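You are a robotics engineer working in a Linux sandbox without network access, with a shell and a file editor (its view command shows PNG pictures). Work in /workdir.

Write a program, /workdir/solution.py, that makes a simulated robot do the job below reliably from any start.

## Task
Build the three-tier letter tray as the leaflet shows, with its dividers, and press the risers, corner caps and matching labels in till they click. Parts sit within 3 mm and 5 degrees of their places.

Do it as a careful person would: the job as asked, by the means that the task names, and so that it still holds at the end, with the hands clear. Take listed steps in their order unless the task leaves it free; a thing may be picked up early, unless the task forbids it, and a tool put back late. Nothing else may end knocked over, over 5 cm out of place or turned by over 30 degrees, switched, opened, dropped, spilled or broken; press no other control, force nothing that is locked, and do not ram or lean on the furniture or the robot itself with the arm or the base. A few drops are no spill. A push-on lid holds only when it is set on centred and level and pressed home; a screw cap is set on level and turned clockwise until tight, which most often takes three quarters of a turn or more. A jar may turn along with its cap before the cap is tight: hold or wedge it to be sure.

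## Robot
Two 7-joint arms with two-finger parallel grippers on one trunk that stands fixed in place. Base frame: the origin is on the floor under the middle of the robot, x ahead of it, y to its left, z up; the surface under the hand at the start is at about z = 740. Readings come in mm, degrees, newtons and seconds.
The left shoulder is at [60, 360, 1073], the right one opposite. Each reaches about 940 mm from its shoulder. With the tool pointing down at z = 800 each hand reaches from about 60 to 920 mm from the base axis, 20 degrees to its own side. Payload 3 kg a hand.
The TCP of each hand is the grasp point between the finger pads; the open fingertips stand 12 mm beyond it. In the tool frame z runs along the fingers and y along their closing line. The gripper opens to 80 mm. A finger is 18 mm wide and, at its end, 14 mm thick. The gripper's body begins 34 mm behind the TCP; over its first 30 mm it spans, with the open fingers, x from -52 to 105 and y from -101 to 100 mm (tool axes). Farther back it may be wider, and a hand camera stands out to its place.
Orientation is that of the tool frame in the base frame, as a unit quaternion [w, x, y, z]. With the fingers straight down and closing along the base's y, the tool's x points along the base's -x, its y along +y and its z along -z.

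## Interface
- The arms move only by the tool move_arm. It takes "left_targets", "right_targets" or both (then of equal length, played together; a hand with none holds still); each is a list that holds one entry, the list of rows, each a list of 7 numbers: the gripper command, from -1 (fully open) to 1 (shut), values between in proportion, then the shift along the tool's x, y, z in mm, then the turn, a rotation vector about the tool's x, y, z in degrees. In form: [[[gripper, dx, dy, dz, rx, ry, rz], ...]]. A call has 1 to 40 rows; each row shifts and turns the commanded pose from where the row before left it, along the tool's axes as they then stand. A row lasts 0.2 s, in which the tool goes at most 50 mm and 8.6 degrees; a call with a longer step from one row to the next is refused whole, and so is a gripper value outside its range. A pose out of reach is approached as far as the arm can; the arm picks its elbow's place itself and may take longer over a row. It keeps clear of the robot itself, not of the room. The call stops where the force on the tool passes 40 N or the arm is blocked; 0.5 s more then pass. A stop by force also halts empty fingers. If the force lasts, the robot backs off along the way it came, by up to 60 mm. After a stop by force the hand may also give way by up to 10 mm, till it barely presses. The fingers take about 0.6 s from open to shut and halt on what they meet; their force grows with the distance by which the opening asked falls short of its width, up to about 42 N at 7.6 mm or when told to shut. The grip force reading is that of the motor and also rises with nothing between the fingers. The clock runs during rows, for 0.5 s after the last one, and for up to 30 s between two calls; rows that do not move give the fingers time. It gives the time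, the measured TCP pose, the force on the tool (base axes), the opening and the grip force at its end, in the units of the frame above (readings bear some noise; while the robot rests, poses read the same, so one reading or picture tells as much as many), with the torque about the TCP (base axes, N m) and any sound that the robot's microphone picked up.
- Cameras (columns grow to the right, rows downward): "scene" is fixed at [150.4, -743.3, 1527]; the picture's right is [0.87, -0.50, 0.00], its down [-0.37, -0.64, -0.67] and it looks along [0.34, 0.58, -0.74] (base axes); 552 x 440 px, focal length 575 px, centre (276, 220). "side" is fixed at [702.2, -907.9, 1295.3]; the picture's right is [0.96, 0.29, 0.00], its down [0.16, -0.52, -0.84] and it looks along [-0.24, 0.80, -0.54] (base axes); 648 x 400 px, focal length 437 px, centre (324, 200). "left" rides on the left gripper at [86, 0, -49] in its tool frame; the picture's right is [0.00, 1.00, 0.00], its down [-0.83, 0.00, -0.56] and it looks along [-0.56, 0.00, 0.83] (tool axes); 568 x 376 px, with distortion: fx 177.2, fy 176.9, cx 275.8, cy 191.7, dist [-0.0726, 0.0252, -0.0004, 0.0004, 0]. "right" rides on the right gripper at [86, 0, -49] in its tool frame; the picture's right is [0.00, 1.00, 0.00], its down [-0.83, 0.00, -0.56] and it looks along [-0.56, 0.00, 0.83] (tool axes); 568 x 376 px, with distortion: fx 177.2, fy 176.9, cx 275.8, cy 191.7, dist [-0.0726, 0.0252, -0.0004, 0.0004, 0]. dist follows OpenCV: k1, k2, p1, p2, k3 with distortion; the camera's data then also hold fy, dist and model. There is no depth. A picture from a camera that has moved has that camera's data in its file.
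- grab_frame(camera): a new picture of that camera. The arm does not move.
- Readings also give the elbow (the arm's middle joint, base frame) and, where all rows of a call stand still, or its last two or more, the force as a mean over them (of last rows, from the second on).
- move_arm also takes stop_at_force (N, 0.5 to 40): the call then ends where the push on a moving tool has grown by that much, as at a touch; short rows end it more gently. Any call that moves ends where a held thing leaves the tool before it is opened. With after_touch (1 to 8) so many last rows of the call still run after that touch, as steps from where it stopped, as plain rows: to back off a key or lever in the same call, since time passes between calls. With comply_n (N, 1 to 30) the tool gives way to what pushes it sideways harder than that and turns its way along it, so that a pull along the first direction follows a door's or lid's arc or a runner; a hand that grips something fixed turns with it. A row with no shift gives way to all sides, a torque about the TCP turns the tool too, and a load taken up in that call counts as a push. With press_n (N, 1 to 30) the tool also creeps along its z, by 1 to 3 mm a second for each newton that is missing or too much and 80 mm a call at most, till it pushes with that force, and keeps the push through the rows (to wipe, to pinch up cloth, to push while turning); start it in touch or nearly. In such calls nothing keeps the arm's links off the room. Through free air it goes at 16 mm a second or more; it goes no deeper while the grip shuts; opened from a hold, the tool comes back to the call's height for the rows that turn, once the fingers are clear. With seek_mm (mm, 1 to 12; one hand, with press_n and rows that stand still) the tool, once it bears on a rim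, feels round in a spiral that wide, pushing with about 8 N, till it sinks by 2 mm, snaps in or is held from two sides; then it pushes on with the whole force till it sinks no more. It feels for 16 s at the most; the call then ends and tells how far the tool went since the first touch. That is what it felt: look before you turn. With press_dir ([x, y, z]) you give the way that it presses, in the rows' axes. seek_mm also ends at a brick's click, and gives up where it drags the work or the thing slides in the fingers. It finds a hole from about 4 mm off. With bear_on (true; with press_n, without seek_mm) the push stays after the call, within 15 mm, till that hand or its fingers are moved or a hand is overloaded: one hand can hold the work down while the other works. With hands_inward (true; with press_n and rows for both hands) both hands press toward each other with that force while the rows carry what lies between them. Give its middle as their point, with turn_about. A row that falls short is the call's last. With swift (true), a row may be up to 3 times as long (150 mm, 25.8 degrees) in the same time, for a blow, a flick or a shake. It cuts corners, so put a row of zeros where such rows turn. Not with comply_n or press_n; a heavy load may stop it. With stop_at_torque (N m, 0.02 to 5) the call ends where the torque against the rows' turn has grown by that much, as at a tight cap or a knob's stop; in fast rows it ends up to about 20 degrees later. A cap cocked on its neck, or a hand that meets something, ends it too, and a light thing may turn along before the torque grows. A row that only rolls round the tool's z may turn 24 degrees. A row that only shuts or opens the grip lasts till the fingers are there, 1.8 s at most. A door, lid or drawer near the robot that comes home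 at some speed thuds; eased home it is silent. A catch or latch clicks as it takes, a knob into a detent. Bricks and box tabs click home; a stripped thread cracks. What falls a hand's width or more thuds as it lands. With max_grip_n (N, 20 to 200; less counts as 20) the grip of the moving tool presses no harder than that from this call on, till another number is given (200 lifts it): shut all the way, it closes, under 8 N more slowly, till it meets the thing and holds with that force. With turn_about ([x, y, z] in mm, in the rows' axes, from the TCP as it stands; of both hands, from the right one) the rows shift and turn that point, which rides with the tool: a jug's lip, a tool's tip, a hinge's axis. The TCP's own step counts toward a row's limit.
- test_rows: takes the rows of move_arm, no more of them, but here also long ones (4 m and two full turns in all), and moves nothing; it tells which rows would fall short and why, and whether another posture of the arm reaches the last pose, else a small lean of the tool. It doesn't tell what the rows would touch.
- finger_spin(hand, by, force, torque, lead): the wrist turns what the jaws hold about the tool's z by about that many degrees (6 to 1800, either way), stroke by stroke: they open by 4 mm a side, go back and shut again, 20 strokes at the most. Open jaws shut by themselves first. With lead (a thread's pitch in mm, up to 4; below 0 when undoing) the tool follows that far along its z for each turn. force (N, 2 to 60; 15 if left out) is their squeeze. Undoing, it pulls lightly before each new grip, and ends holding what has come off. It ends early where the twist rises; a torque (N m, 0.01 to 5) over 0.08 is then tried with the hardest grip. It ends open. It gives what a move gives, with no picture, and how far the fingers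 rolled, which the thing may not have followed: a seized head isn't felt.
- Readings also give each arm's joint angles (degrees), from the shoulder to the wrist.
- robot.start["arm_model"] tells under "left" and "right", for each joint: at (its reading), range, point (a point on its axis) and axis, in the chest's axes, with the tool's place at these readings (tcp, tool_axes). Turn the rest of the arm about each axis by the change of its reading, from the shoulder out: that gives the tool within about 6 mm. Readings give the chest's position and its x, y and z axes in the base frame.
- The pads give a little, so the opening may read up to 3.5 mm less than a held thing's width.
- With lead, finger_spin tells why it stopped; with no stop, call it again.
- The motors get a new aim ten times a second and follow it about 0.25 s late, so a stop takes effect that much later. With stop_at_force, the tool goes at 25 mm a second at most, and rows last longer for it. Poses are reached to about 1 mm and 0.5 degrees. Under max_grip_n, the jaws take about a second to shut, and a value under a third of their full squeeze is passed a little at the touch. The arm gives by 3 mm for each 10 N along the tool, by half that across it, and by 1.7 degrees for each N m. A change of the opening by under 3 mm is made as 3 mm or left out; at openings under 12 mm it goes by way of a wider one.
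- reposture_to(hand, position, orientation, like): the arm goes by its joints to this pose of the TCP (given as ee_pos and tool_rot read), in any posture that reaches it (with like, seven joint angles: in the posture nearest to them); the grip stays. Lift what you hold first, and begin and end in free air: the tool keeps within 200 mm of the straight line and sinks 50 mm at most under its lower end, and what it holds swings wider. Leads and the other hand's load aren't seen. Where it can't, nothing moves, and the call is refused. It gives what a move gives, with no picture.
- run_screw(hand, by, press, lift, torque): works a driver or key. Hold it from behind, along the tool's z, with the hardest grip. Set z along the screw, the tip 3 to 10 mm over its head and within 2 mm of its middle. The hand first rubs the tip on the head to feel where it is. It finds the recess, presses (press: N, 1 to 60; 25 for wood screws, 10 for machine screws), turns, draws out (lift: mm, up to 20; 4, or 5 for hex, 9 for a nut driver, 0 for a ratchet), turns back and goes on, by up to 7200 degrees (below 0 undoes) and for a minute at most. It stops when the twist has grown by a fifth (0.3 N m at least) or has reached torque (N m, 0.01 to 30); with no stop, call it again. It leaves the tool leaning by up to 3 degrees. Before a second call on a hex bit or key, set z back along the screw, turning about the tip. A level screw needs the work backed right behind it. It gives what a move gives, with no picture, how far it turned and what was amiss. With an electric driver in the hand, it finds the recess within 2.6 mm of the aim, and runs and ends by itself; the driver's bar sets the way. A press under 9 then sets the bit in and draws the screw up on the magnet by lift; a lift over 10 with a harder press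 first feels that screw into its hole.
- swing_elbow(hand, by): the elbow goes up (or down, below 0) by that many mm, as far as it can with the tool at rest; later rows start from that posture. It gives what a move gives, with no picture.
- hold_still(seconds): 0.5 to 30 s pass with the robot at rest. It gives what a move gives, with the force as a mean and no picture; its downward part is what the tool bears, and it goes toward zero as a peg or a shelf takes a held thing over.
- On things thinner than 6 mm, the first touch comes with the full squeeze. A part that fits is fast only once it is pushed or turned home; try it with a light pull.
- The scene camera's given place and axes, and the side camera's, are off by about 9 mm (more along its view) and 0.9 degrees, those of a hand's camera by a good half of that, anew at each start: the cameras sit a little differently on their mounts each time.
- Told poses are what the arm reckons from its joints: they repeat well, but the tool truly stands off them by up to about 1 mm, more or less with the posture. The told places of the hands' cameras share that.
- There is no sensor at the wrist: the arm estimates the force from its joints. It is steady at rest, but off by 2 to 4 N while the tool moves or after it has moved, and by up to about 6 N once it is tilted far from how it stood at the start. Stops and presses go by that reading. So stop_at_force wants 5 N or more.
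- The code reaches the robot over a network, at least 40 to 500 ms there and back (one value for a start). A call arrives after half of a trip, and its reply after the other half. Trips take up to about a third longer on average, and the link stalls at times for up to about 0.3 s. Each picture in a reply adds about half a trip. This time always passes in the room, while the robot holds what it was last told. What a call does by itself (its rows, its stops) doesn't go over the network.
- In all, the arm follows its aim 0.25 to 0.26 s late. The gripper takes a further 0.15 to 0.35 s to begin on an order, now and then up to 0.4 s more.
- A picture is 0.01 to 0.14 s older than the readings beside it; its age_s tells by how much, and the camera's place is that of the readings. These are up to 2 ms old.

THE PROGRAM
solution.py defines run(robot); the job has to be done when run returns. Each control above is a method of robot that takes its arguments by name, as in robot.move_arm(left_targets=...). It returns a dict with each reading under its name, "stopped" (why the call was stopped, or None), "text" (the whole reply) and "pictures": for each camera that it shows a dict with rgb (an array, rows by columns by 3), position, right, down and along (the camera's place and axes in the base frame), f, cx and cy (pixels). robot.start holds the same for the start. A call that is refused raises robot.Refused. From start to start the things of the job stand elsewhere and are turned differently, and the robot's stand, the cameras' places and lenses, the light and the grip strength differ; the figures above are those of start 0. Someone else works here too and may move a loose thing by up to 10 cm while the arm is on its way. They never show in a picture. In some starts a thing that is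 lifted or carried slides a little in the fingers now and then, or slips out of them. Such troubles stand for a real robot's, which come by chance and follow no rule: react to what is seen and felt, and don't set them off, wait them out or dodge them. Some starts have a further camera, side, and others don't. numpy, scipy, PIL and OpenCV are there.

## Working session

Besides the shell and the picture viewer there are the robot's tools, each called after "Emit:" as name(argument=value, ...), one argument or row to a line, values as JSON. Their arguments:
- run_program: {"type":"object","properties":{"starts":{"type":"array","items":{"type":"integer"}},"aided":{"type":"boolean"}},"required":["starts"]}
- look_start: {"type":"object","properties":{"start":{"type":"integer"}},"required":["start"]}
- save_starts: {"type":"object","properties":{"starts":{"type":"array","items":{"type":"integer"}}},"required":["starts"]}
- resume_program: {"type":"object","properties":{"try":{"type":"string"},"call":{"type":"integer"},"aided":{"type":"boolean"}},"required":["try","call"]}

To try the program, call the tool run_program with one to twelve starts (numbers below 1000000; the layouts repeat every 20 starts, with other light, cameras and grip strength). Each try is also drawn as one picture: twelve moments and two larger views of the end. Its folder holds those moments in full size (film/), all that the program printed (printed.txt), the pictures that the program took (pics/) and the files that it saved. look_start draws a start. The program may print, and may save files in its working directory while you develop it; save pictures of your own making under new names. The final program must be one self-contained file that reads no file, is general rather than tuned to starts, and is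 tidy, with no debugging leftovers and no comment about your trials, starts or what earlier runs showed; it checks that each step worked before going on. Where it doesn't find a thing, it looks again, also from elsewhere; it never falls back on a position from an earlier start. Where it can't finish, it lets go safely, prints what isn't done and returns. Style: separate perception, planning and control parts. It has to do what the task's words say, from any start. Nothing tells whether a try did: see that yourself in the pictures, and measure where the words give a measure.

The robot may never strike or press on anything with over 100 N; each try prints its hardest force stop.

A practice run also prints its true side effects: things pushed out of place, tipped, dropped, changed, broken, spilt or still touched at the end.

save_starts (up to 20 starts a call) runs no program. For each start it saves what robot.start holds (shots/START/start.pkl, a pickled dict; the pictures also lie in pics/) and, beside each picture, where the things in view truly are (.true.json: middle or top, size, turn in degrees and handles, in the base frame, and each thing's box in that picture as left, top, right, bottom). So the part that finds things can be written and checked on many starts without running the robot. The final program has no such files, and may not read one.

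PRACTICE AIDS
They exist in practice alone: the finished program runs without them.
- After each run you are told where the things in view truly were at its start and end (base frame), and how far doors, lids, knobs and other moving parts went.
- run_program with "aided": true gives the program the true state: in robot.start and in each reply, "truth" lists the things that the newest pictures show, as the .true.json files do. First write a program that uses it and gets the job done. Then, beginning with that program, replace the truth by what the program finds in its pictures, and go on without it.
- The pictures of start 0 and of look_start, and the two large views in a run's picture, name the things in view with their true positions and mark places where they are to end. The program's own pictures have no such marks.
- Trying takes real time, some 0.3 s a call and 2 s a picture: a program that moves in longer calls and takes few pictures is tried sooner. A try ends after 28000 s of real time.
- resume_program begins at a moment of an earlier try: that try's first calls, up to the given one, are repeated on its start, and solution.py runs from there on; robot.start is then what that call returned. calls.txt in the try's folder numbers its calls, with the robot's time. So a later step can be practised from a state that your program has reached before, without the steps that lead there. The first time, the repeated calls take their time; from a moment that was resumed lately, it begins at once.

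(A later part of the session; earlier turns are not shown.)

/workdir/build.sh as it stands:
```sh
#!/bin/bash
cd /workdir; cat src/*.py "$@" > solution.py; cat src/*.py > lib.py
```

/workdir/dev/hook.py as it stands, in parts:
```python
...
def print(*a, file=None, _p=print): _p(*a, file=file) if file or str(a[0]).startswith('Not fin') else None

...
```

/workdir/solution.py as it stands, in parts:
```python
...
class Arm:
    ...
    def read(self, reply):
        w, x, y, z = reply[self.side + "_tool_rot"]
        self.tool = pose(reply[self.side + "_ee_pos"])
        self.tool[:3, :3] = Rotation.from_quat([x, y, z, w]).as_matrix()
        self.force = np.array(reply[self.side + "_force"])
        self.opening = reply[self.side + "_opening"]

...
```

```bash
cd /workdir && sed -n 1,420p src/60_job.py
```

```text
# ============================================================================= job

ATTEMPTS, MOST_BUMPS = 12, 4
# How far each part goes down from first touching its seat, and how hard it is pressed till it clicks.
SINKS = {RISER: RISER_PIN, CAP: CAP_PIN, LABEL: POCKET_TOP - POCKET_FLOOR, DIVIDER: TRAY_HEIGHT - SLOT_FLOOR,
         TRAY: RISER_TOP - RISER_BODY, RIBBED_TRAY: RISER_TOP - RISER_BODY}
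PRESSES = {RISER: (21, 25, 29), CAP: (12, 18, 24), LABEL: (18, 23, 28)}
# Where to try next, along the tool's x and y, when a part lands beside its hole.
PECKS = [(0, 0), (0, 0), (0.7, 0), (-0.7, 0), (0, 0.6), (0, -0.6), (1.4, 0), (-1.4, 0),
         (0.7, 0.8), (-0.7, -0.8), (0.7, -0.8), (-0.7, 0.8), (2.3, 0), (-2.3, 0)]


class Job:
    def __init__(self, robot):
        self.scene = Scene()
        self.body = Body(robot, self.scene)
        self.lookout = Lookout(self.body)
        self.steps = list(STEPS)
        self.visits = []            # (side, tool) wherever a hand has set out to take or leave something for this step
        self.stack_home = None      # where the stack stood before it was slid aside

    # ------------------------------------------------------------ taking and letting go

    def tries(self, side, tool):
        return sum(side == other and norm(difference(tool, there)) < 10 for other, there in self.visits)

    def choose(self, part, plans):
        """The first of the plans that the arms can follow; those that have failed before come last."""
        def tries(plan):
            return self.tries(plan.side, part.pose @ plan.hold.tool)

        for arm in self.body.arms.values():
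            self.body.stand_aside(arm)
        candidates = fresh_first(itertools.islice(plans, 15), tries)
        return next((plan for plan in candidates if self.body.can_do(part, plan)), None)

    def close_on(self, arm, part, hold):
        """Shut the jaws on a part, which they centre and square between them."""
        arm.grip(0)
        if abs(arm.opening - hold.width) > hold.slack:
            arm.grip(hold.opening)
            part.sure = False
            raise Trouble(f"the fingers missed the {part.name}")
        off = untwist(inv(arm.tool) @ part.pose @ hold.tool)
        part.attach(arm, twist(off * (1, 0, 1, 0, 1, 0)) @ inv(hold.tool))
        arm.hold, arm.level = hold, hold.tool if hold.from_top else arm.tool

    def steady(self, arm, cap):
        """Stop a cap that spins on the spot by pinching it for a moment."""
        head = apply(cap.pose, (0, 0, 5))
        pinch = tool_pose((*head[:2], self.scene.floor_under(head) + 3 + FINGER_TIP), heading(arm.tool))
        if np.isfinite(Obstacles(self.scene.apart_from(cap)).cost(arm.side, pinch, 34)):
            arm.asked_opening, cap.sure = 34, False
            arm.move(raised(pinch, 25))
            arm.settle_at(pinch, 1.0)
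            for opening in (0, 22, 34):
                arm.grip(opening)
            arm.move(raised(pinch, 25), step=8.0)

    def reach_for(self, part, plan):
        """Bring the open fingers round a part as planned; give that arm."""
        arm, planned = self.body.arms[plan.side], part.pose @ plan.hold.tool
        arm.asked_opening = plan.hold.opening
        self.visits.append((arm.side, planned))
        self.body.travel(arm, short_of(planned, 60 if part.shape in TRAYS else 25))
        if not self.lookout.confirm(arm, part):
            raise Trouble(f"the {part.name} is not where it was")
        moved = difference(part.pose @ plan.hold.tool, planned)
        if part.shape is CAP and norm(moved[3:]) > 15:
            self.steady(arm, part)
        if norm(moved[:3]) > 10 or norm(moved[3:]) > 15:
            raise Trouble(f"the {part.name} has moved")
        arm.settle_at(part.pose @ plan.hold.tool, 0.5)
        return arm

    def pick(self, part, plan):
        arm = self.reach_for(part, plan)
        if part.shape in (LABEL, DIVIDER) and not plan.hold.from_top and arm.touch(4):
            arm.ease_off(0.2)
        self.close_on(arm, part, plan.hold)
        arm.move(raised(arm.tool, 12), step=4.0)
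        return arm

    def hand_over(self, giver, part, plan):
        """Turn a part up and pass it to the other hand; give that arm."""
        taker = self.body.arms[OPPOSITE[giver.side]]
        self.body.travel(giver, plan.goal @ inv(part.local))
        view = giver.look()
        if not refit_held(self.scene, part, view):
            raise Trouble(f"the {part.name} is awry in the fingers")
        if part.shape is RISER and seems_upside_down(self.scene, part, view):
            part.pose = end_for_end(RISER, part.pose)
            raise Trouble("the riser is the wrong way up")
        taker.asked_opening = plan.second.opening
        grasp = part.pose @ plan.second.tool
        self.body.travel(taker, backed_off(grasp, 150))
        taker.move(backed_off(grasp, 20), step=20.0)
        view = taker.look()
        fit, where = fit_in_hand(part, part.pose, view, [(fingers(round(giver.opening)), giver.tool)], np.ones(6))
        if fit.score > 0.5:
            part.pose = at_likely_distance(part, where, view)
        grasp = part.pose @ plan.second.tool
        taker.move(backed_off(grasp, 2), step=4.0, stop_at_force=10)
        for distance in (1, 0):
            taker.move(backed_off(grasp, distance))
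        self.close_on(taker, part, plan.second)
        giver.grip(plan.hold.opening)
        giver.move(backed_off(giver.tool, 30), step=5.0)
        self.body.stand_aside(giver)
        return taker

    def let_go(self, arm):
        arm.grip(arm.hold.opening)
        arm.move(short_of(arm.tool, 30), step=8.0)

    def set_down(self, arm, part, goal):
        self.visits.append((arm.side, goal @ inv(part.local)))
        self.body.travel(arm, raised(goal @ inv(part.local), 15))
        if arm.touch(25):
            arm.ease_off()
        part.attach(None)
        part.sure, part.handled = False, True
        self.let_go(arm)
        if part.shape in SMALL:
            self.lookout.inspect(part)

    # ------------------------------------------------------------ seating

    def look_at_seat(self, arm, part, tray, seat, height):
        """Hold a part over its seat and see where both are. A tray that has just been found again may show faintly."""
        for least in (0.5, 0.35, 0.35):
            tool = raised(tray.pose @ seat, height) @ inv(part.local)
            if part.shape in TRAYS:                 # aside, or it would hide the risers
                tool = tool @ pose((0, 55 * np.sign(part.local[1, 3]), 0))
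            elif part.shape is DIVIDER:             # aside, or its end would merge with the wall
                tool = shifted(tool, 16 * pose(yaw=heading(tool))[:3, 0])
            elif part.shape is LABEL:               # aside, or its edges would merge with the pocket's
                tool = shifted(tool, -10 * tray.pose[:3, 1])
            self.body.travel(arm, tool)
            view, before = arm.look(), part.local
            by_ends = part.shape is LABEL and arm.hold.width > LABEL_SIZE[2]      # then it tips without showing how far
            if not refit_held(self.scene, part, view) or by_ends and mismatch(LABEL, before, part.local) > 1.3:
                raise Trouble(f"the {part.name} is awry in the fingers")
            if refit(self.scene, tray, [view], reach=5, least=least):
                if turn_if_reversed(self.scene, tray, [view]):
                    raise Trouble(f"the {tray.name} stands the other way round")
                return
            self.lookout.relocate(tray)
            self.body.free(arm.side)
        raise Trouble(f"the {tray.name} does not show under the {part.name}")

    def insert(self, arm, part, tray, seat):
        """Bring the held part into a seat of a tray and press it home."""
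        held = arm.hold._replace(tool=inv(part.local))
        _, where = best_seating(self.body.obstacles(arm), arm.side, part.shape, held, tray.pose @ seat)
        if where is None:
            raise Trouble(f"there is no way to seat the {part.name}")
        seat, sink = inv(tray.pose) @ where, SINKS[part.shape]

        def tool_at(height):
            return raised(tray.pose @ seat, height) @ inv(part.local)

        for count, peck in enumerate(PECKS):
            self.look_at_seat(arm, part, tray, seat, sink + (15 if count else 32))
            arm.move(tool_at(sink + 14))
            aside = pose(yaw=heading(arm.tool))[:3, :2] @ peck * (3 if part.shape in TRAYS else 1)
            arm.settle_at(shifted(tool_at(sink + 1), aside), 0.25)
            if self.push_home(arm, part, tray.pose @ seat, 12 if count < 6 else 17):
                break
            arm.move(raised(arm.tool, (tool_at(sink + 12) - arm.tool)[2, 3]), step=5.0)
        else:
            raise Trouble(f"the {part.name} does not find its seat")
        part.attach(tray, seat)
        part.fitted = True
        self.let_go(arm)
        view = arm.look()
        refit(self.scene, tray, [view])
        if part.shape in TRAYS:
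            part.fitted = sits_level(self.scene, part, view)
        elif part.shape is DIVIDER:
            part.fitted = (stands_at(self.scene, DIVIDER, part.pose, [view], 0.33)
                           and self.press_top(arm, part, (-55, 55), 10))
        elif not arm.clicked:
            part.fitted = self.press_top(arm, part, (0,), 24) and arm.clicked
        if not part.fitted:
            part.attach(None)
            part.sure = False
            raise Trouble(f"the {part.name} does not sit in its place")

    def press_top(self, arm, part, spots, force):
        """Press a seated part down with the fingertips at spots along it; give whether all are then at their height."""
        arm.grip(0)
        errors = []
        for along in spots:
            on_top = tool_pose(apply(part.pose, (along, 0, part.shape.high[2] + FINGER_TIP)), heading(arm.tool))
            arm.move(at_height(arm.tool, on_top[2, 3] + 24), raised(on_top, 24), step=20.0)
            if arm.touch(30):
                arm.press(force)
            errors.append((arm.tool - on_top)[2, 3])
        arm.move(raised(arm.tool, 30))
        return max(np.abs(errors)) < 3.5

    def push_home(self, arm, part, seat, force):
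        """Lower a part that is just over its seat; give whether it went in. Only one that has sunk is pressed hard."""
        def height():
            return (part.pose - seat)[2, 3]

        arm.clicked, sink = False, SINKS[part.shape]
        if not arm.touch(sink + 7):
            raise Trouble(f"the {part.name} met nothing where its seat should be")
        if part.shape is DIVIDER and height() > 12:       # one end is caught, and a push would only tip it
            return False
        if part.shape not in PRESSES:
            for _ in range(4):
                before = height()
                arm.press(8)
                if height() < 3 or height() > before - 1.5:
                    break
            return height() < 6
        if height() > 3 and not arm.clicked:
            arm.press(force)
        for force in PRESSES[part.shape]:
            if -2.5 < height() < 4.5 and not arm.clicked:
                arm.press(force)
        if arm.clicked:
            return True
        if height() < 2:
            if not refit_held(self.scene, part, arm.look()) or height() > 2:
                return False                                # it has only slid in the fingers
            if part.shape is LABEL and height() > -2.5:
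                return True                                 # held askew, it clicks only once it is let go
            if part.shape is RISER:                         # only its long pin goes in so easily
                part.pose = end_for_end(RISER, part.pose)
            raise Trouble(f"the {part.name} goes down without a click")
        error, sight = height() - (sink - 0.5), part.pose[:3, 3] - (arm.tool @ arm.mount)[:3, 3]
        if height() > 4.5 and abs(error) > 0.8 and sight[2] < -40:
            # It rests on the rim, which tells how far from the camera it really is.
            part.pose = shifted(part.pose, -np.clip(error, -4, 4) * sight / sight[2])
        return False

    # ------------------------------------------------------------ the steps

    def shift(self, part, urgent):
        """Move a part to where there is more room; give whether it could be taken at all."""
        plan = self.choose(part, shifting_plans(self.scene, part, self.steps, urgent))
        if plan:
            self.set_down(self.pick(part, plan), part, plan.goal)
            self.lookout.catch_up(self.steps)
        return plan is not None

    def slide_stack(self, shifts):
        """Slide the stack by its top tray, by the first of these shifts that can be made; give whether one could."""
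        base, top = self.scene.stack()[0], self.scene.stack()[-1]
        for shift in shifts:
            way = sliding_way(self.scene, shift)
            plan = way and self.choose(top, sliding_plans(self.scene, shift))
            if plan:
                break
        else:
            return False
        arm = self.reach_for(top, plan)
        arm.grip(0)
        arm.hold, start, top.sure = plan.hold, arm.tool, False
        try:
            arm.move(*(shifted(start, stop) for stop in way), step=4.0, stop_at_force=15)
        finally:
            base.pose = shifted(base.pose, (arm.tool - start)[:3, 3] * (1, 1, 0))
            self.let_go(arm)
        top.sure = refit(self.scene, top, [arm.look()])
        return True

    def drag(self, part):
        """Draw a stray that cannot be pinched out of its corner."""
        plan = self.choose(part, dragging_plans(self.scene, part))
        if plan:
            shift = (plan.goal - part.pose)[:3, 3]
            arm, part.sure = self.reach_for(part, plan), False
            arm.touch(10)
            arm.press(5, shift)
            arm.move(raised(arm.tool, 30), step=8.0)
            part.pose = shifted(part.pose, shift)
            self.lookout.catch_up(self.steps)

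    def dislodge(self, part, urgent):
        """Move a part to where there is more room. If it is hemmed in, slide the stack aside or draw the part out."""
        if self.shift(part, urgent) or not urgent:
            return
        self.stack_home = self.scene["teal tray"].middle if self.stack_home is None else self.stack_home
        slid = self.slide_stack(freeing_shifts(self.scene, part)[:4])
        if slid and part.parent is None:
            self.lookout.catch_up(self.steps)
            self.shift(part, urgent)
        elif part.parent is None:
            self.drag(part)

    def slide_stack_back(self):
        """Bring the stack back to where it stood, once no stray is left there."""
        home = self.stack_home
        if home is not None and all(norm((part.middle - home)[:2]) > 200 for part in self.scene.strays()):
            shift, self.stack_home = home - self.scene["teal tray"].middle, None
            if norm(shift) > 15:
                self.slide_stack([share * shift for share in (1, 0.8, 0.5)])

    def make_room(self):
        """Move the parts that cannot be taken to their seats from where they are, now or when the stack has grown."""
        for part in list(self.scene.things):
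            wanted = not part.fitted and any(step.name == part.name for step in self.steps)
            if wanted and part.shape in SMALL and (part.shape is not RISER or part.parent is None):
                if not any(seating_plans(*foreseen(self.scene, part, self.steps))):
                    self.dislodge(part, urgent=part.parent is None)

    def fetch(self, seat):
        """Take up a part for the next step; give the arm that holds it ready, and the part."""
        parts = taking_order(self.scene, self.steps)
        for part in parts:
            plan = self.choose(part, seating_plans(self.scene, part, seat))
            if plan:
                arm = self.pick(part, plan)
                return (self.hand_over(arm, part, plan) if plan.second else arm), part
        self.dislodge(parts[0], urgent=True)
        raise Trouble(f"no {parts[0].name} could be taken from where it was")

    def clear_hands(self):
        """Bring both hands out of the way, and set down what they still hold."""
        self.body.check_loads()
        for arm in self.lookout.free_arms():
            self.body.stand_aside(arm)
        for arm in self.body.arms.values():
            part = self.body.load(arm)
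            if part:
                turned, hold = arm.level @ part.local, arm.hold._replace(tool=inv(part.local))
                places = itertools.islice(resting_places(self.scene, part, turned), 80)
                _, goal = best_setting_down(self.body.obstacles(arm), arm.side, hold,
                                            (place for place in places if not self.tries(arm.side, place @ hold.tool)))
                if goal is None:
                    self.body.stand_aside(arm)
                    goal = resting(part.shape, part.pose, part.middle[:2], self.scene.floor_under(part.middle))
                self.set_down(arm, part, goal)
                self.body.stand_aside(arm)

    def do(self, step):
        tray, self.visits = self.scene[step.tray], []
        for _ in range(ATTEMPTS):
            try:
                self.clear_hands()
                self.lookout.catch_up(self.steps)
                self.make_room()
                arm, part = self.fetch(tray.pose @ step.seat)
                return self.insert(arm, part, tray, step.seat)
            except Trouble as trouble:
                print(f"{step.name}: {trouble}")
                if self.body.bumps > MOST_BUMPS:
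                    break
        raise Lost(f"the {step.name} could not be fitted")

    def build(self):
        self.lookout.survey()
        while self.steps:
            self.do(self.steps[0])
            self.steps.pop(0)
            with contextlib.suppress(Trouble):
                self.slide_stack_back()


def run(robot):
    job = Job(robot)
    try:
        job.build()
    except (Trouble, Lost) as trouble:
        print(f"Not finished, because {trouble}. Left to fit:", ", ".join(step.name for step in job.steps))
    for _ in range(4):
        with contextlib.suppress(Trouble, Lost):
            job.clear_hands()
```

```bash
cd /workdir; ls runs | tail -15; ls runs/042_534* | head
```

```text
041_start526
041_start527
041_start528
042_start529
042_start530
042_start531
042_start532
042_start533
042_start534
042_start535
042_start536
042_start537
042_start538
042_start539
042_start540ls: cannot access 'runs/042_534*': No such file or directory
```

```bash
cd /workdir && ls runs/042_start534 | head -20; cat runs/042_start534/printed.txt; wc -l runs/042_start534/calls.txt; ls runs/042_start534/film; head -5 runs/042_start534/calls.txt
```

```text
calls.txt
film
film.png
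pics
printed.txt
solution.py
633 runs/042_start534/calls.txt
00_0s.png
01_35s.png
02_94s.png
03_140s.png
04_205s.png
05_282s.png
06_355s.png
07_497s.png
08_689s.png
09_855s.png
10_998s.png
11_1165s.png
1 4.2 s move_arm
2 6.3 s reposture_to
3 9.2 s move_arm
4 10.5 s reposture_to
5 13.3 s move_arm
```

```bash
cd /workdir && cat src/55_lookout.py; sed -n 215,240p src/30_scene.py
```

```text
# ====================================================================== looking about

# Where a camera looks from: x, y (to the arm's own side), z, the tool's yaw (likewise) and the opening.
TOUR = [(470, 450, 1060, 0, 80), (430, 230, 1060, 0, 30), (490, 90, 1050, -90, 80),
        (540, 190, 990, 0, 50), (350, 190, 990, 0, 80)]
SECOND_TOUR = [(380, 400, 1000, -30, 80), (560, 370, 1000, 20, 50), (450, 290, 970, -90, 80),
               (560, 60, 1010, -20, 80), (370, 30, 1010, -40, 30)]

FAINT = 0.75                # a part that shows this clearly will do if no better one is found


class Lookout:
    """Takes the hands' cameras where they are needed and keeps the scene up to date."""

    def __init__(self, body):
        self.body, self.scene = body, body.scene

    def view_from(self, arm, tool):
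        self.body.travel(arm, self.body.obstacles(arm).clear_height(arm.side, tool, 80))
        arm.move(arm.tool)
        return arm.look()

    def free_arms(self):
        return [arm for arm in self.body.arms.values() if not self.body.load(arm)]

    def tour(self, stops, rise=0):
        """Views of the whole table, by side."""
        views = {}
        for arm in self.free_arms():
            self.body.free(arm.side)
            side, views[arm.side] = SIDES[arm.side], []
            for x, y, z, yaw, arm.asked_opening in stops:
                views[arm.side].append(self.view_from(arm, viewpoint((x, y * side, z + rise), yaw * side)))
        return views

    def overlook(self, point, rise):
        """Three views of the table round a point."""
        arm = self.body.free(min(self.free_arms(), key=lambda a: norm(shoulder(a.side) - point)).side)
        arm.asked_opening, side = 80, SIDES[arm.side]
        return [self.view_from(arm, viewpoint((np.clip(point[0] + dx, 350, 560),
                                               side * np.clip(side * point[1] + dy, -150, 480), z + rise), yaw * side))
                for dx, dy, z, yaw in ((-50, -40, 1060, 0), (20, 60, 1040, -80), (50, -20, 1020, -20))]

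    def survey(self):
        """Calibrate the cameras and find everything."""
        for arm in self.body.arms.values():
            self.body.stand_aside(arm)
        views = {side: [] for side in SIDES}
        for stops in (TOUR, SECOND_TOUR):
            newest = self.tour(stops)
            for side in SIDES:
                if not views[side]:
                    self.body.arms[side].mount = find_mount(newest[side])
                views[side] += newest[side]
            self.take_stock(views, newest["left"] + newest["right"])
            if not self.scene.missing():
                break
        for name in self.scene.missing():
            if INVENTORY[name][0] not in SMALL:
                raise Lost(f"the {name} is not to be found")
        self.scene.bare = bare_spots(self.scene, views["left"] + views["right"])

    def take_stock(self, views, newest):
        """Find everything afresh: the large things roughly, by them how the cameras sit, and then all of it exactly."""
        scene, everywhere = self.scene, views["left"] + views["right"]
        for _ in range(2):
            scene.things.clear()
            find_trays(scene, everywhere)
            find_racks(scene, everywhere)
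            for side, arm in self.body.arms.items():
                arm.mount = calibrate_on(scene, views[side])
        find_table_edge(scene, everywhere)
        find_rack_contents(scene, everywhere)
        self.check_stands(newest)
        if len(scene.all("rack")) == 2:
            find_leaflet(scene, everywhere)
        if all(INVENTORY[name][0] in SMALL for name in scene.missing()):
            find_caps(scene, everywhere)
            for cap in scene.strays():
                with contextlib.suppress(Trouble):
                    if self.inspect(cap) < 1:
                        scene.things.remove(cap)

    def widening_views(self, point, rise=0):
        """Views of the place round a point, then of the whole table, then of the whole table from elsewhere."""
        yield self.overlook(point, rise)
        for stops in (TOUR, SECOND_TOUR):
            yield sum(self.tour(stops, rise).values(), [])

    def relocate(self, thing):
        """Find a tray or a rack again that is no longer where it was. The cameras go as much higher as the stack is."""
        stack = self.scene.stack()
        find = find_loose_tray if thing.shape in TRAYS and thing not in stack else find_moved
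        rise = (thing in stack) * (stack[-1].pose - stack[0].pose)[2, 3]
        thing.sure = any(find(self.scene, thing, views) for views in self.widening_views(thing.middle, rise))
        if not thing.sure:
            raise Lost(f"the {thing.name} is not to be found")

    def inspect(self, part):
        """Look at a small part from close by and note how it rests. Give how clearly it shows: from 1 on it is sure."""
        def reachable(side, tool):
            return self.body.arms[side].can_follow([at_height(tool, max(tool[2, 3], 980)), tool])

        views, clearness, part.sure = [], 0, False
        for side, tool in close_viewpoints(self.scene, part, reachable):
            arm = self.body.free(side)
            arm.asked_opening = 80
            views.append(self.view_from(arm, tool))
        if views and part.parent is not None:
            refit(self.scene, part.parent, views)
            clearness = all(stands_at(self.scene, part.shape, part.pose, [view]) for view in views)
        elif views:
            merit, where = (fit_cap if part.shape is CAP else fit_fallen)(self.scene, part, views)
            clearness = merit / (0.6 if part.shape is CAP else 0.45)
            if clearness > FAINT:
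                part.pose = where
        part.sure = clearness >= 1
        return clearness

    def look_for(self, name, last, steps):
        """Find a small part, last seen near a point, and add it to the scene. It may also have dropped into a seat."""
        scene, shape, tried = self.scene, INVENTORY[name][0], []
        for width, views in enumerate(self.widening_views(last)):
            self.check_stands(views)
            seats = [(rack, seat) for rack in scene.all("rack")
                     for kind, seat in empty_seats(scene, rack) if kind is shape]
            seats += [(scene[s.tray], raised(s.seat, 1)) for s in steps if (s.name, s.tray) == (name, steps[0].tray)]
            places = likely_places(scene, Thing(name, shape, pose(last)), views)[:4]
            spots = np.array([last] + [apply(where, shape.middle) for where in places])[:, :2]
            seats = [(stand, seat) for stand, seat in seats
                     if (width == 2 or norm((stand.pose @ seat)[:2, 3] - spots).min() < 30)
                     and stands_at(scene, shape, stand.pose @ seat, views, 0.3)]
            for stand, where in seats + [(None, where) for where in places]:
                part = Thing(name, shape, where, stand)
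                if all(norm(part.middle - other.middle) > 20 for _, other in tried if other.parent is stand):
                    with contextlib.suppress(OutOfReach):
                        tried.append((self.inspect(part), part))
                    if part.sure:
                        return scene.things.append(part)
        clearness, part = best_of(tried + [(0, None)])
        if clearness > FAINT:
            part.sure = True
            scene.things.append(part)

    def check_stands(self, views):
        """Bring the poses of the trays and racks that these views show up to date."""
        for thing in self.scene.all("tray") + self.scene.all("rack"):
            if not any(t.parent is thing for t in self.scene.all("tray")):
                near = best_views(views, thing.shape, thing.pose, 2)
                if near and near[0].sees(apply(thing.pose, thing.shape.wires[::9])).mean() > 0.7:
                    if not refit(self.scene, thing, near):
                        find_moved(self.scene, thing, near)
                    turn_if_reversed(self.scene, thing, near)

    def catch_up(self, steps):
        """Look again for whatever may have moved, large things first, and for what the next step lacks."""
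        for thing in sorted(self.scene.things, key=lambda thing: thing.shape in SMALL):
            if not thing.sure and thing.shape in SMALL:
                self.scene.things.remove(thing)
                self.look_for(thing.name, thing.middle, steps)
            elif not thing.sure:
                self.relocate(thing)
        if not self.scene.spare(steps[0].name):
            self.look_for(steps[0].name, np.array([*TABLE_MIDDLE, TABLE_Z]), steps)
        if not self.scene.spare(steps[0].name):
            raise Lost(f"the {steps[0].name} is not to be found")

    def confirm(self, arm, part):
        """Look at a part from just over its hold; give whether it is there, and bring its pose up to date."""
        view = arm.look()
        if part.shape is CAP and part.parent is None:
            merit, where = fit_cap(self.scene, part, [view])
            part.sure = merit > 0.7
            if part.sure:
                part.pose = where
        elif part.shape in TRAYS and tilt_of(part.pose) > 3:
            merit, where = fit_freely(self.scene, part, [view], part.pose, COARSE)
            part.sure = merit > 0.3
            if part.sure:
                part.pose = where
        elif part.parent is None or part.shape in TRAYS:
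            part.sure = refit(self.scene, part, [view]) and not turn_if_reversed(self.scene, part, [view])
        elif refit(self.scene, part.parent, [view]):
            part.sure = stands_at(self.scene, part.shape, part.pose, [view], 0.3)
        else:
            part.parent.sure = False
            return False
        return part.sure
    contrast = total / weight
    peaks = highest_peaks(contrast * (contrast == maximum_filter(contrast, int(16 / cell))), count)
    return [grid[tuple(peak)] for peak in peaks if contrast[tuple(peak)] > 0.35 and scene.over_table(grid[tuple(peak)])
            and all(norm(cap.middle - grid[tuple(peak)]) > 18 for cap in scene.all("cap"))]


def refit(scene, thing, views, reach=8.0, support=0, least=0.5):
    """Whether a thing, with all that stands in it, is near its known pose. If so, that pose is brought up to date."""
    family, frame = scene.family(thing), pose(thing.pose[:3, 3])
    members = [(t.shape, inv(frame) @ t.pose) for t in family]
    if thing.shape is RACK:
        members += [(HOLE, inv(frame) @ thing.pose @ seat) for shape, seat in empty_seats(scene, thing)
                    if shape in (RISER, CAP)]
    fit = locate(members, frame, views, reach, 3.0, STANDING, scene.apart_from(*family))
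    found = fit.score > least and fit.support > support
    if found:
        thing.root.pose = levelled(fit.pose, frame[2, 3]) @ inv(frame) @ thing.root.pose
    return found


def turn_if_reversed(scene, tray, views):
    """Whether a tray that stands by itself shows better with its pocket at the other end. If so, it is turned."""
    if tray.shape not in TRAYS or scene.family(tray.root) != [tray]:
        return False
    ways = (tray.pose, tray.pose @ pose(yaw=180))
    scores = [Fit([(tray.shape, SELF)], way, views, STANDING, FINE, scene.apart_from(tray)).score for way in ways]
```

View /workdir/runs/042_start534/film.png

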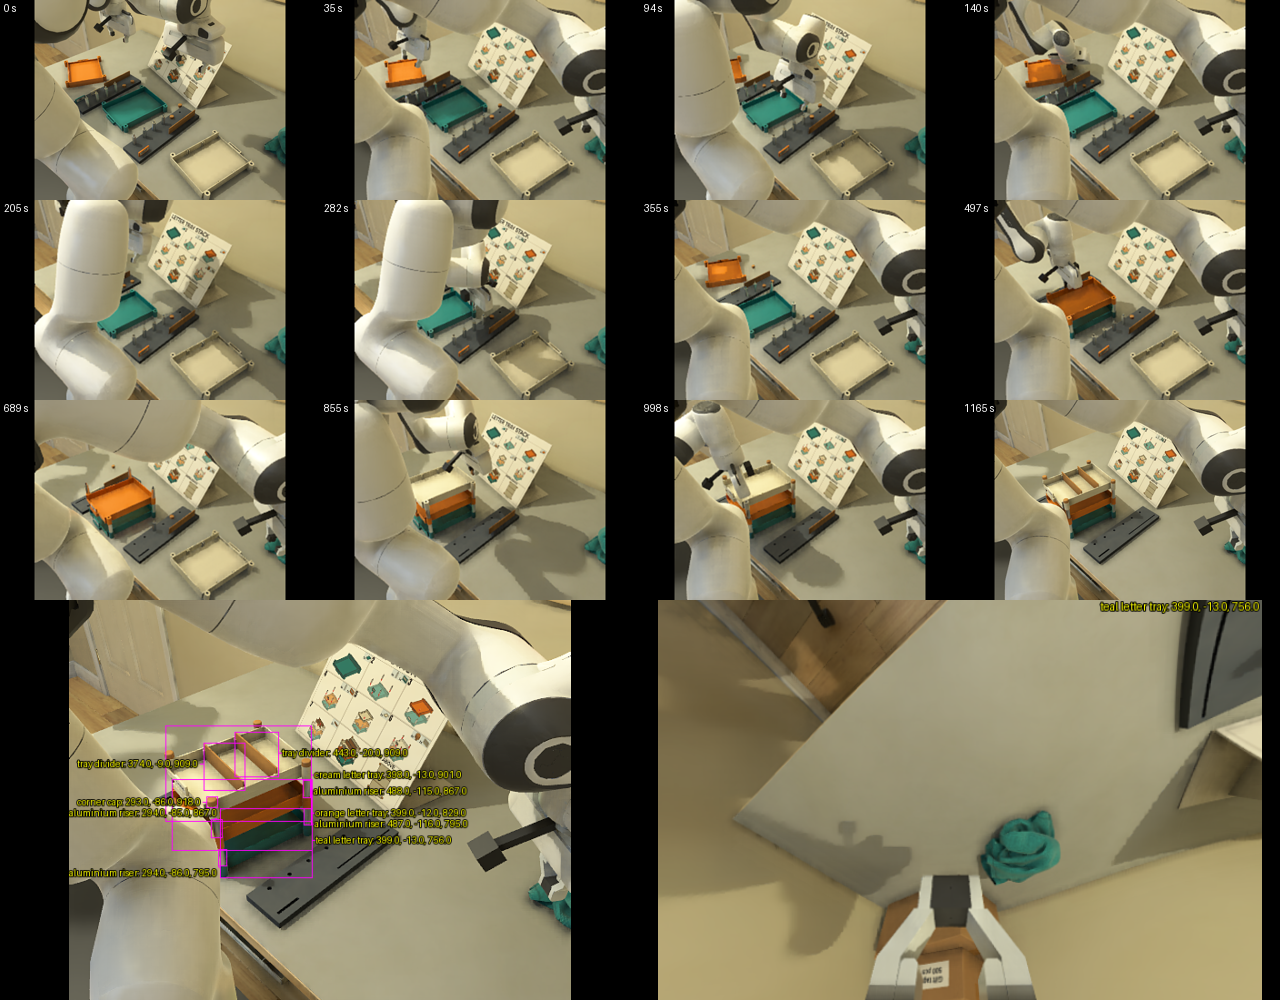

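```bash
cd /workdir && python3 -c "
from PIL import Image
import glob
fs=sorted(glob.glob('runs/042_start534/film/*.png'))
ims=[Image.open(f).convert('RGB') for f in fs]
print(ims[0].size)
w,h=ims[0].size
box=(int(w*.1),int(h*.3),int(w*.62),int(h*.8))
cr=[i.crop(box) for i in ims]
cw,ch=cr[0].size
m=Image.new('RGB',(cw*4,ch*3))
for k,c in enumerate(cr): m.paste(c,((k%4)*cw,(k//4)*ch))
m.save('v/f534.png')
"; awk '{print $4}' runs/042_start534/calls.txt | sort | uniq -c; ls runs/042_start534/pics | wc -l
```

```text
(640, 400)
     76 grab_frame
    508 move_arm
     25 reposture_to
     24 test_rows
160
```

View /workdir/v/f534.png

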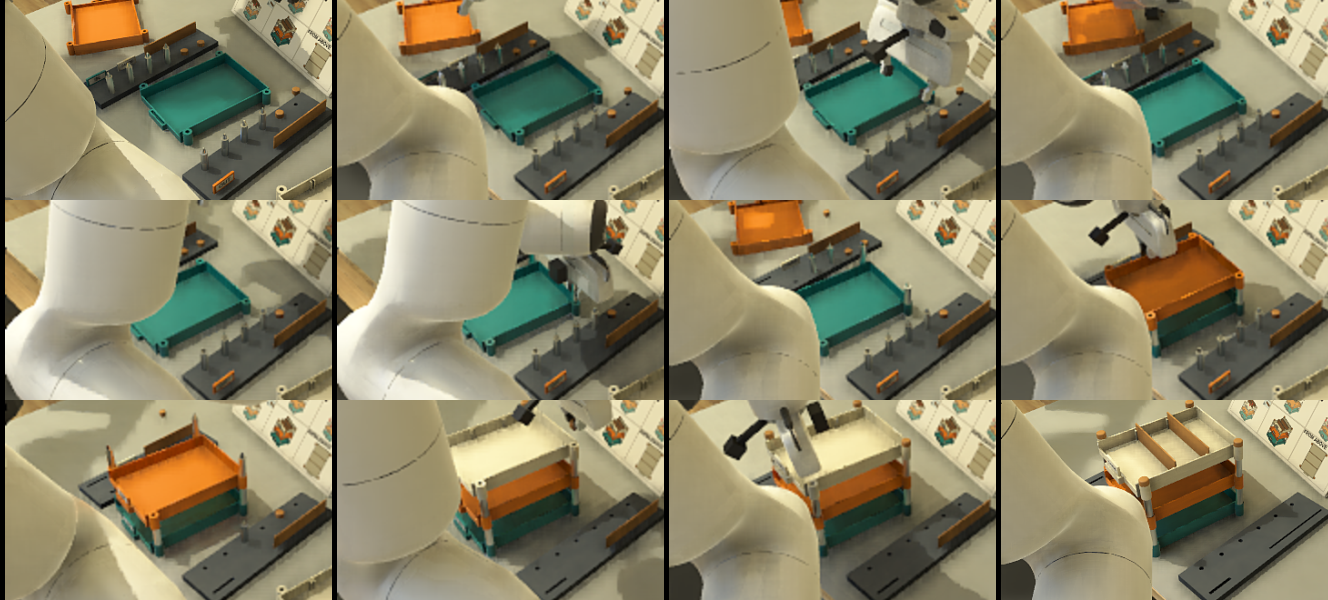

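```bash
cd /workdir && ./build.sh && python3 -c "import ast;ast.parse(open('solution.py').read())" && awk 'length>120' solution.py | wc -l && cp -r src src_v12 && cp solution.py solution_v12.py
```

```text
0
```

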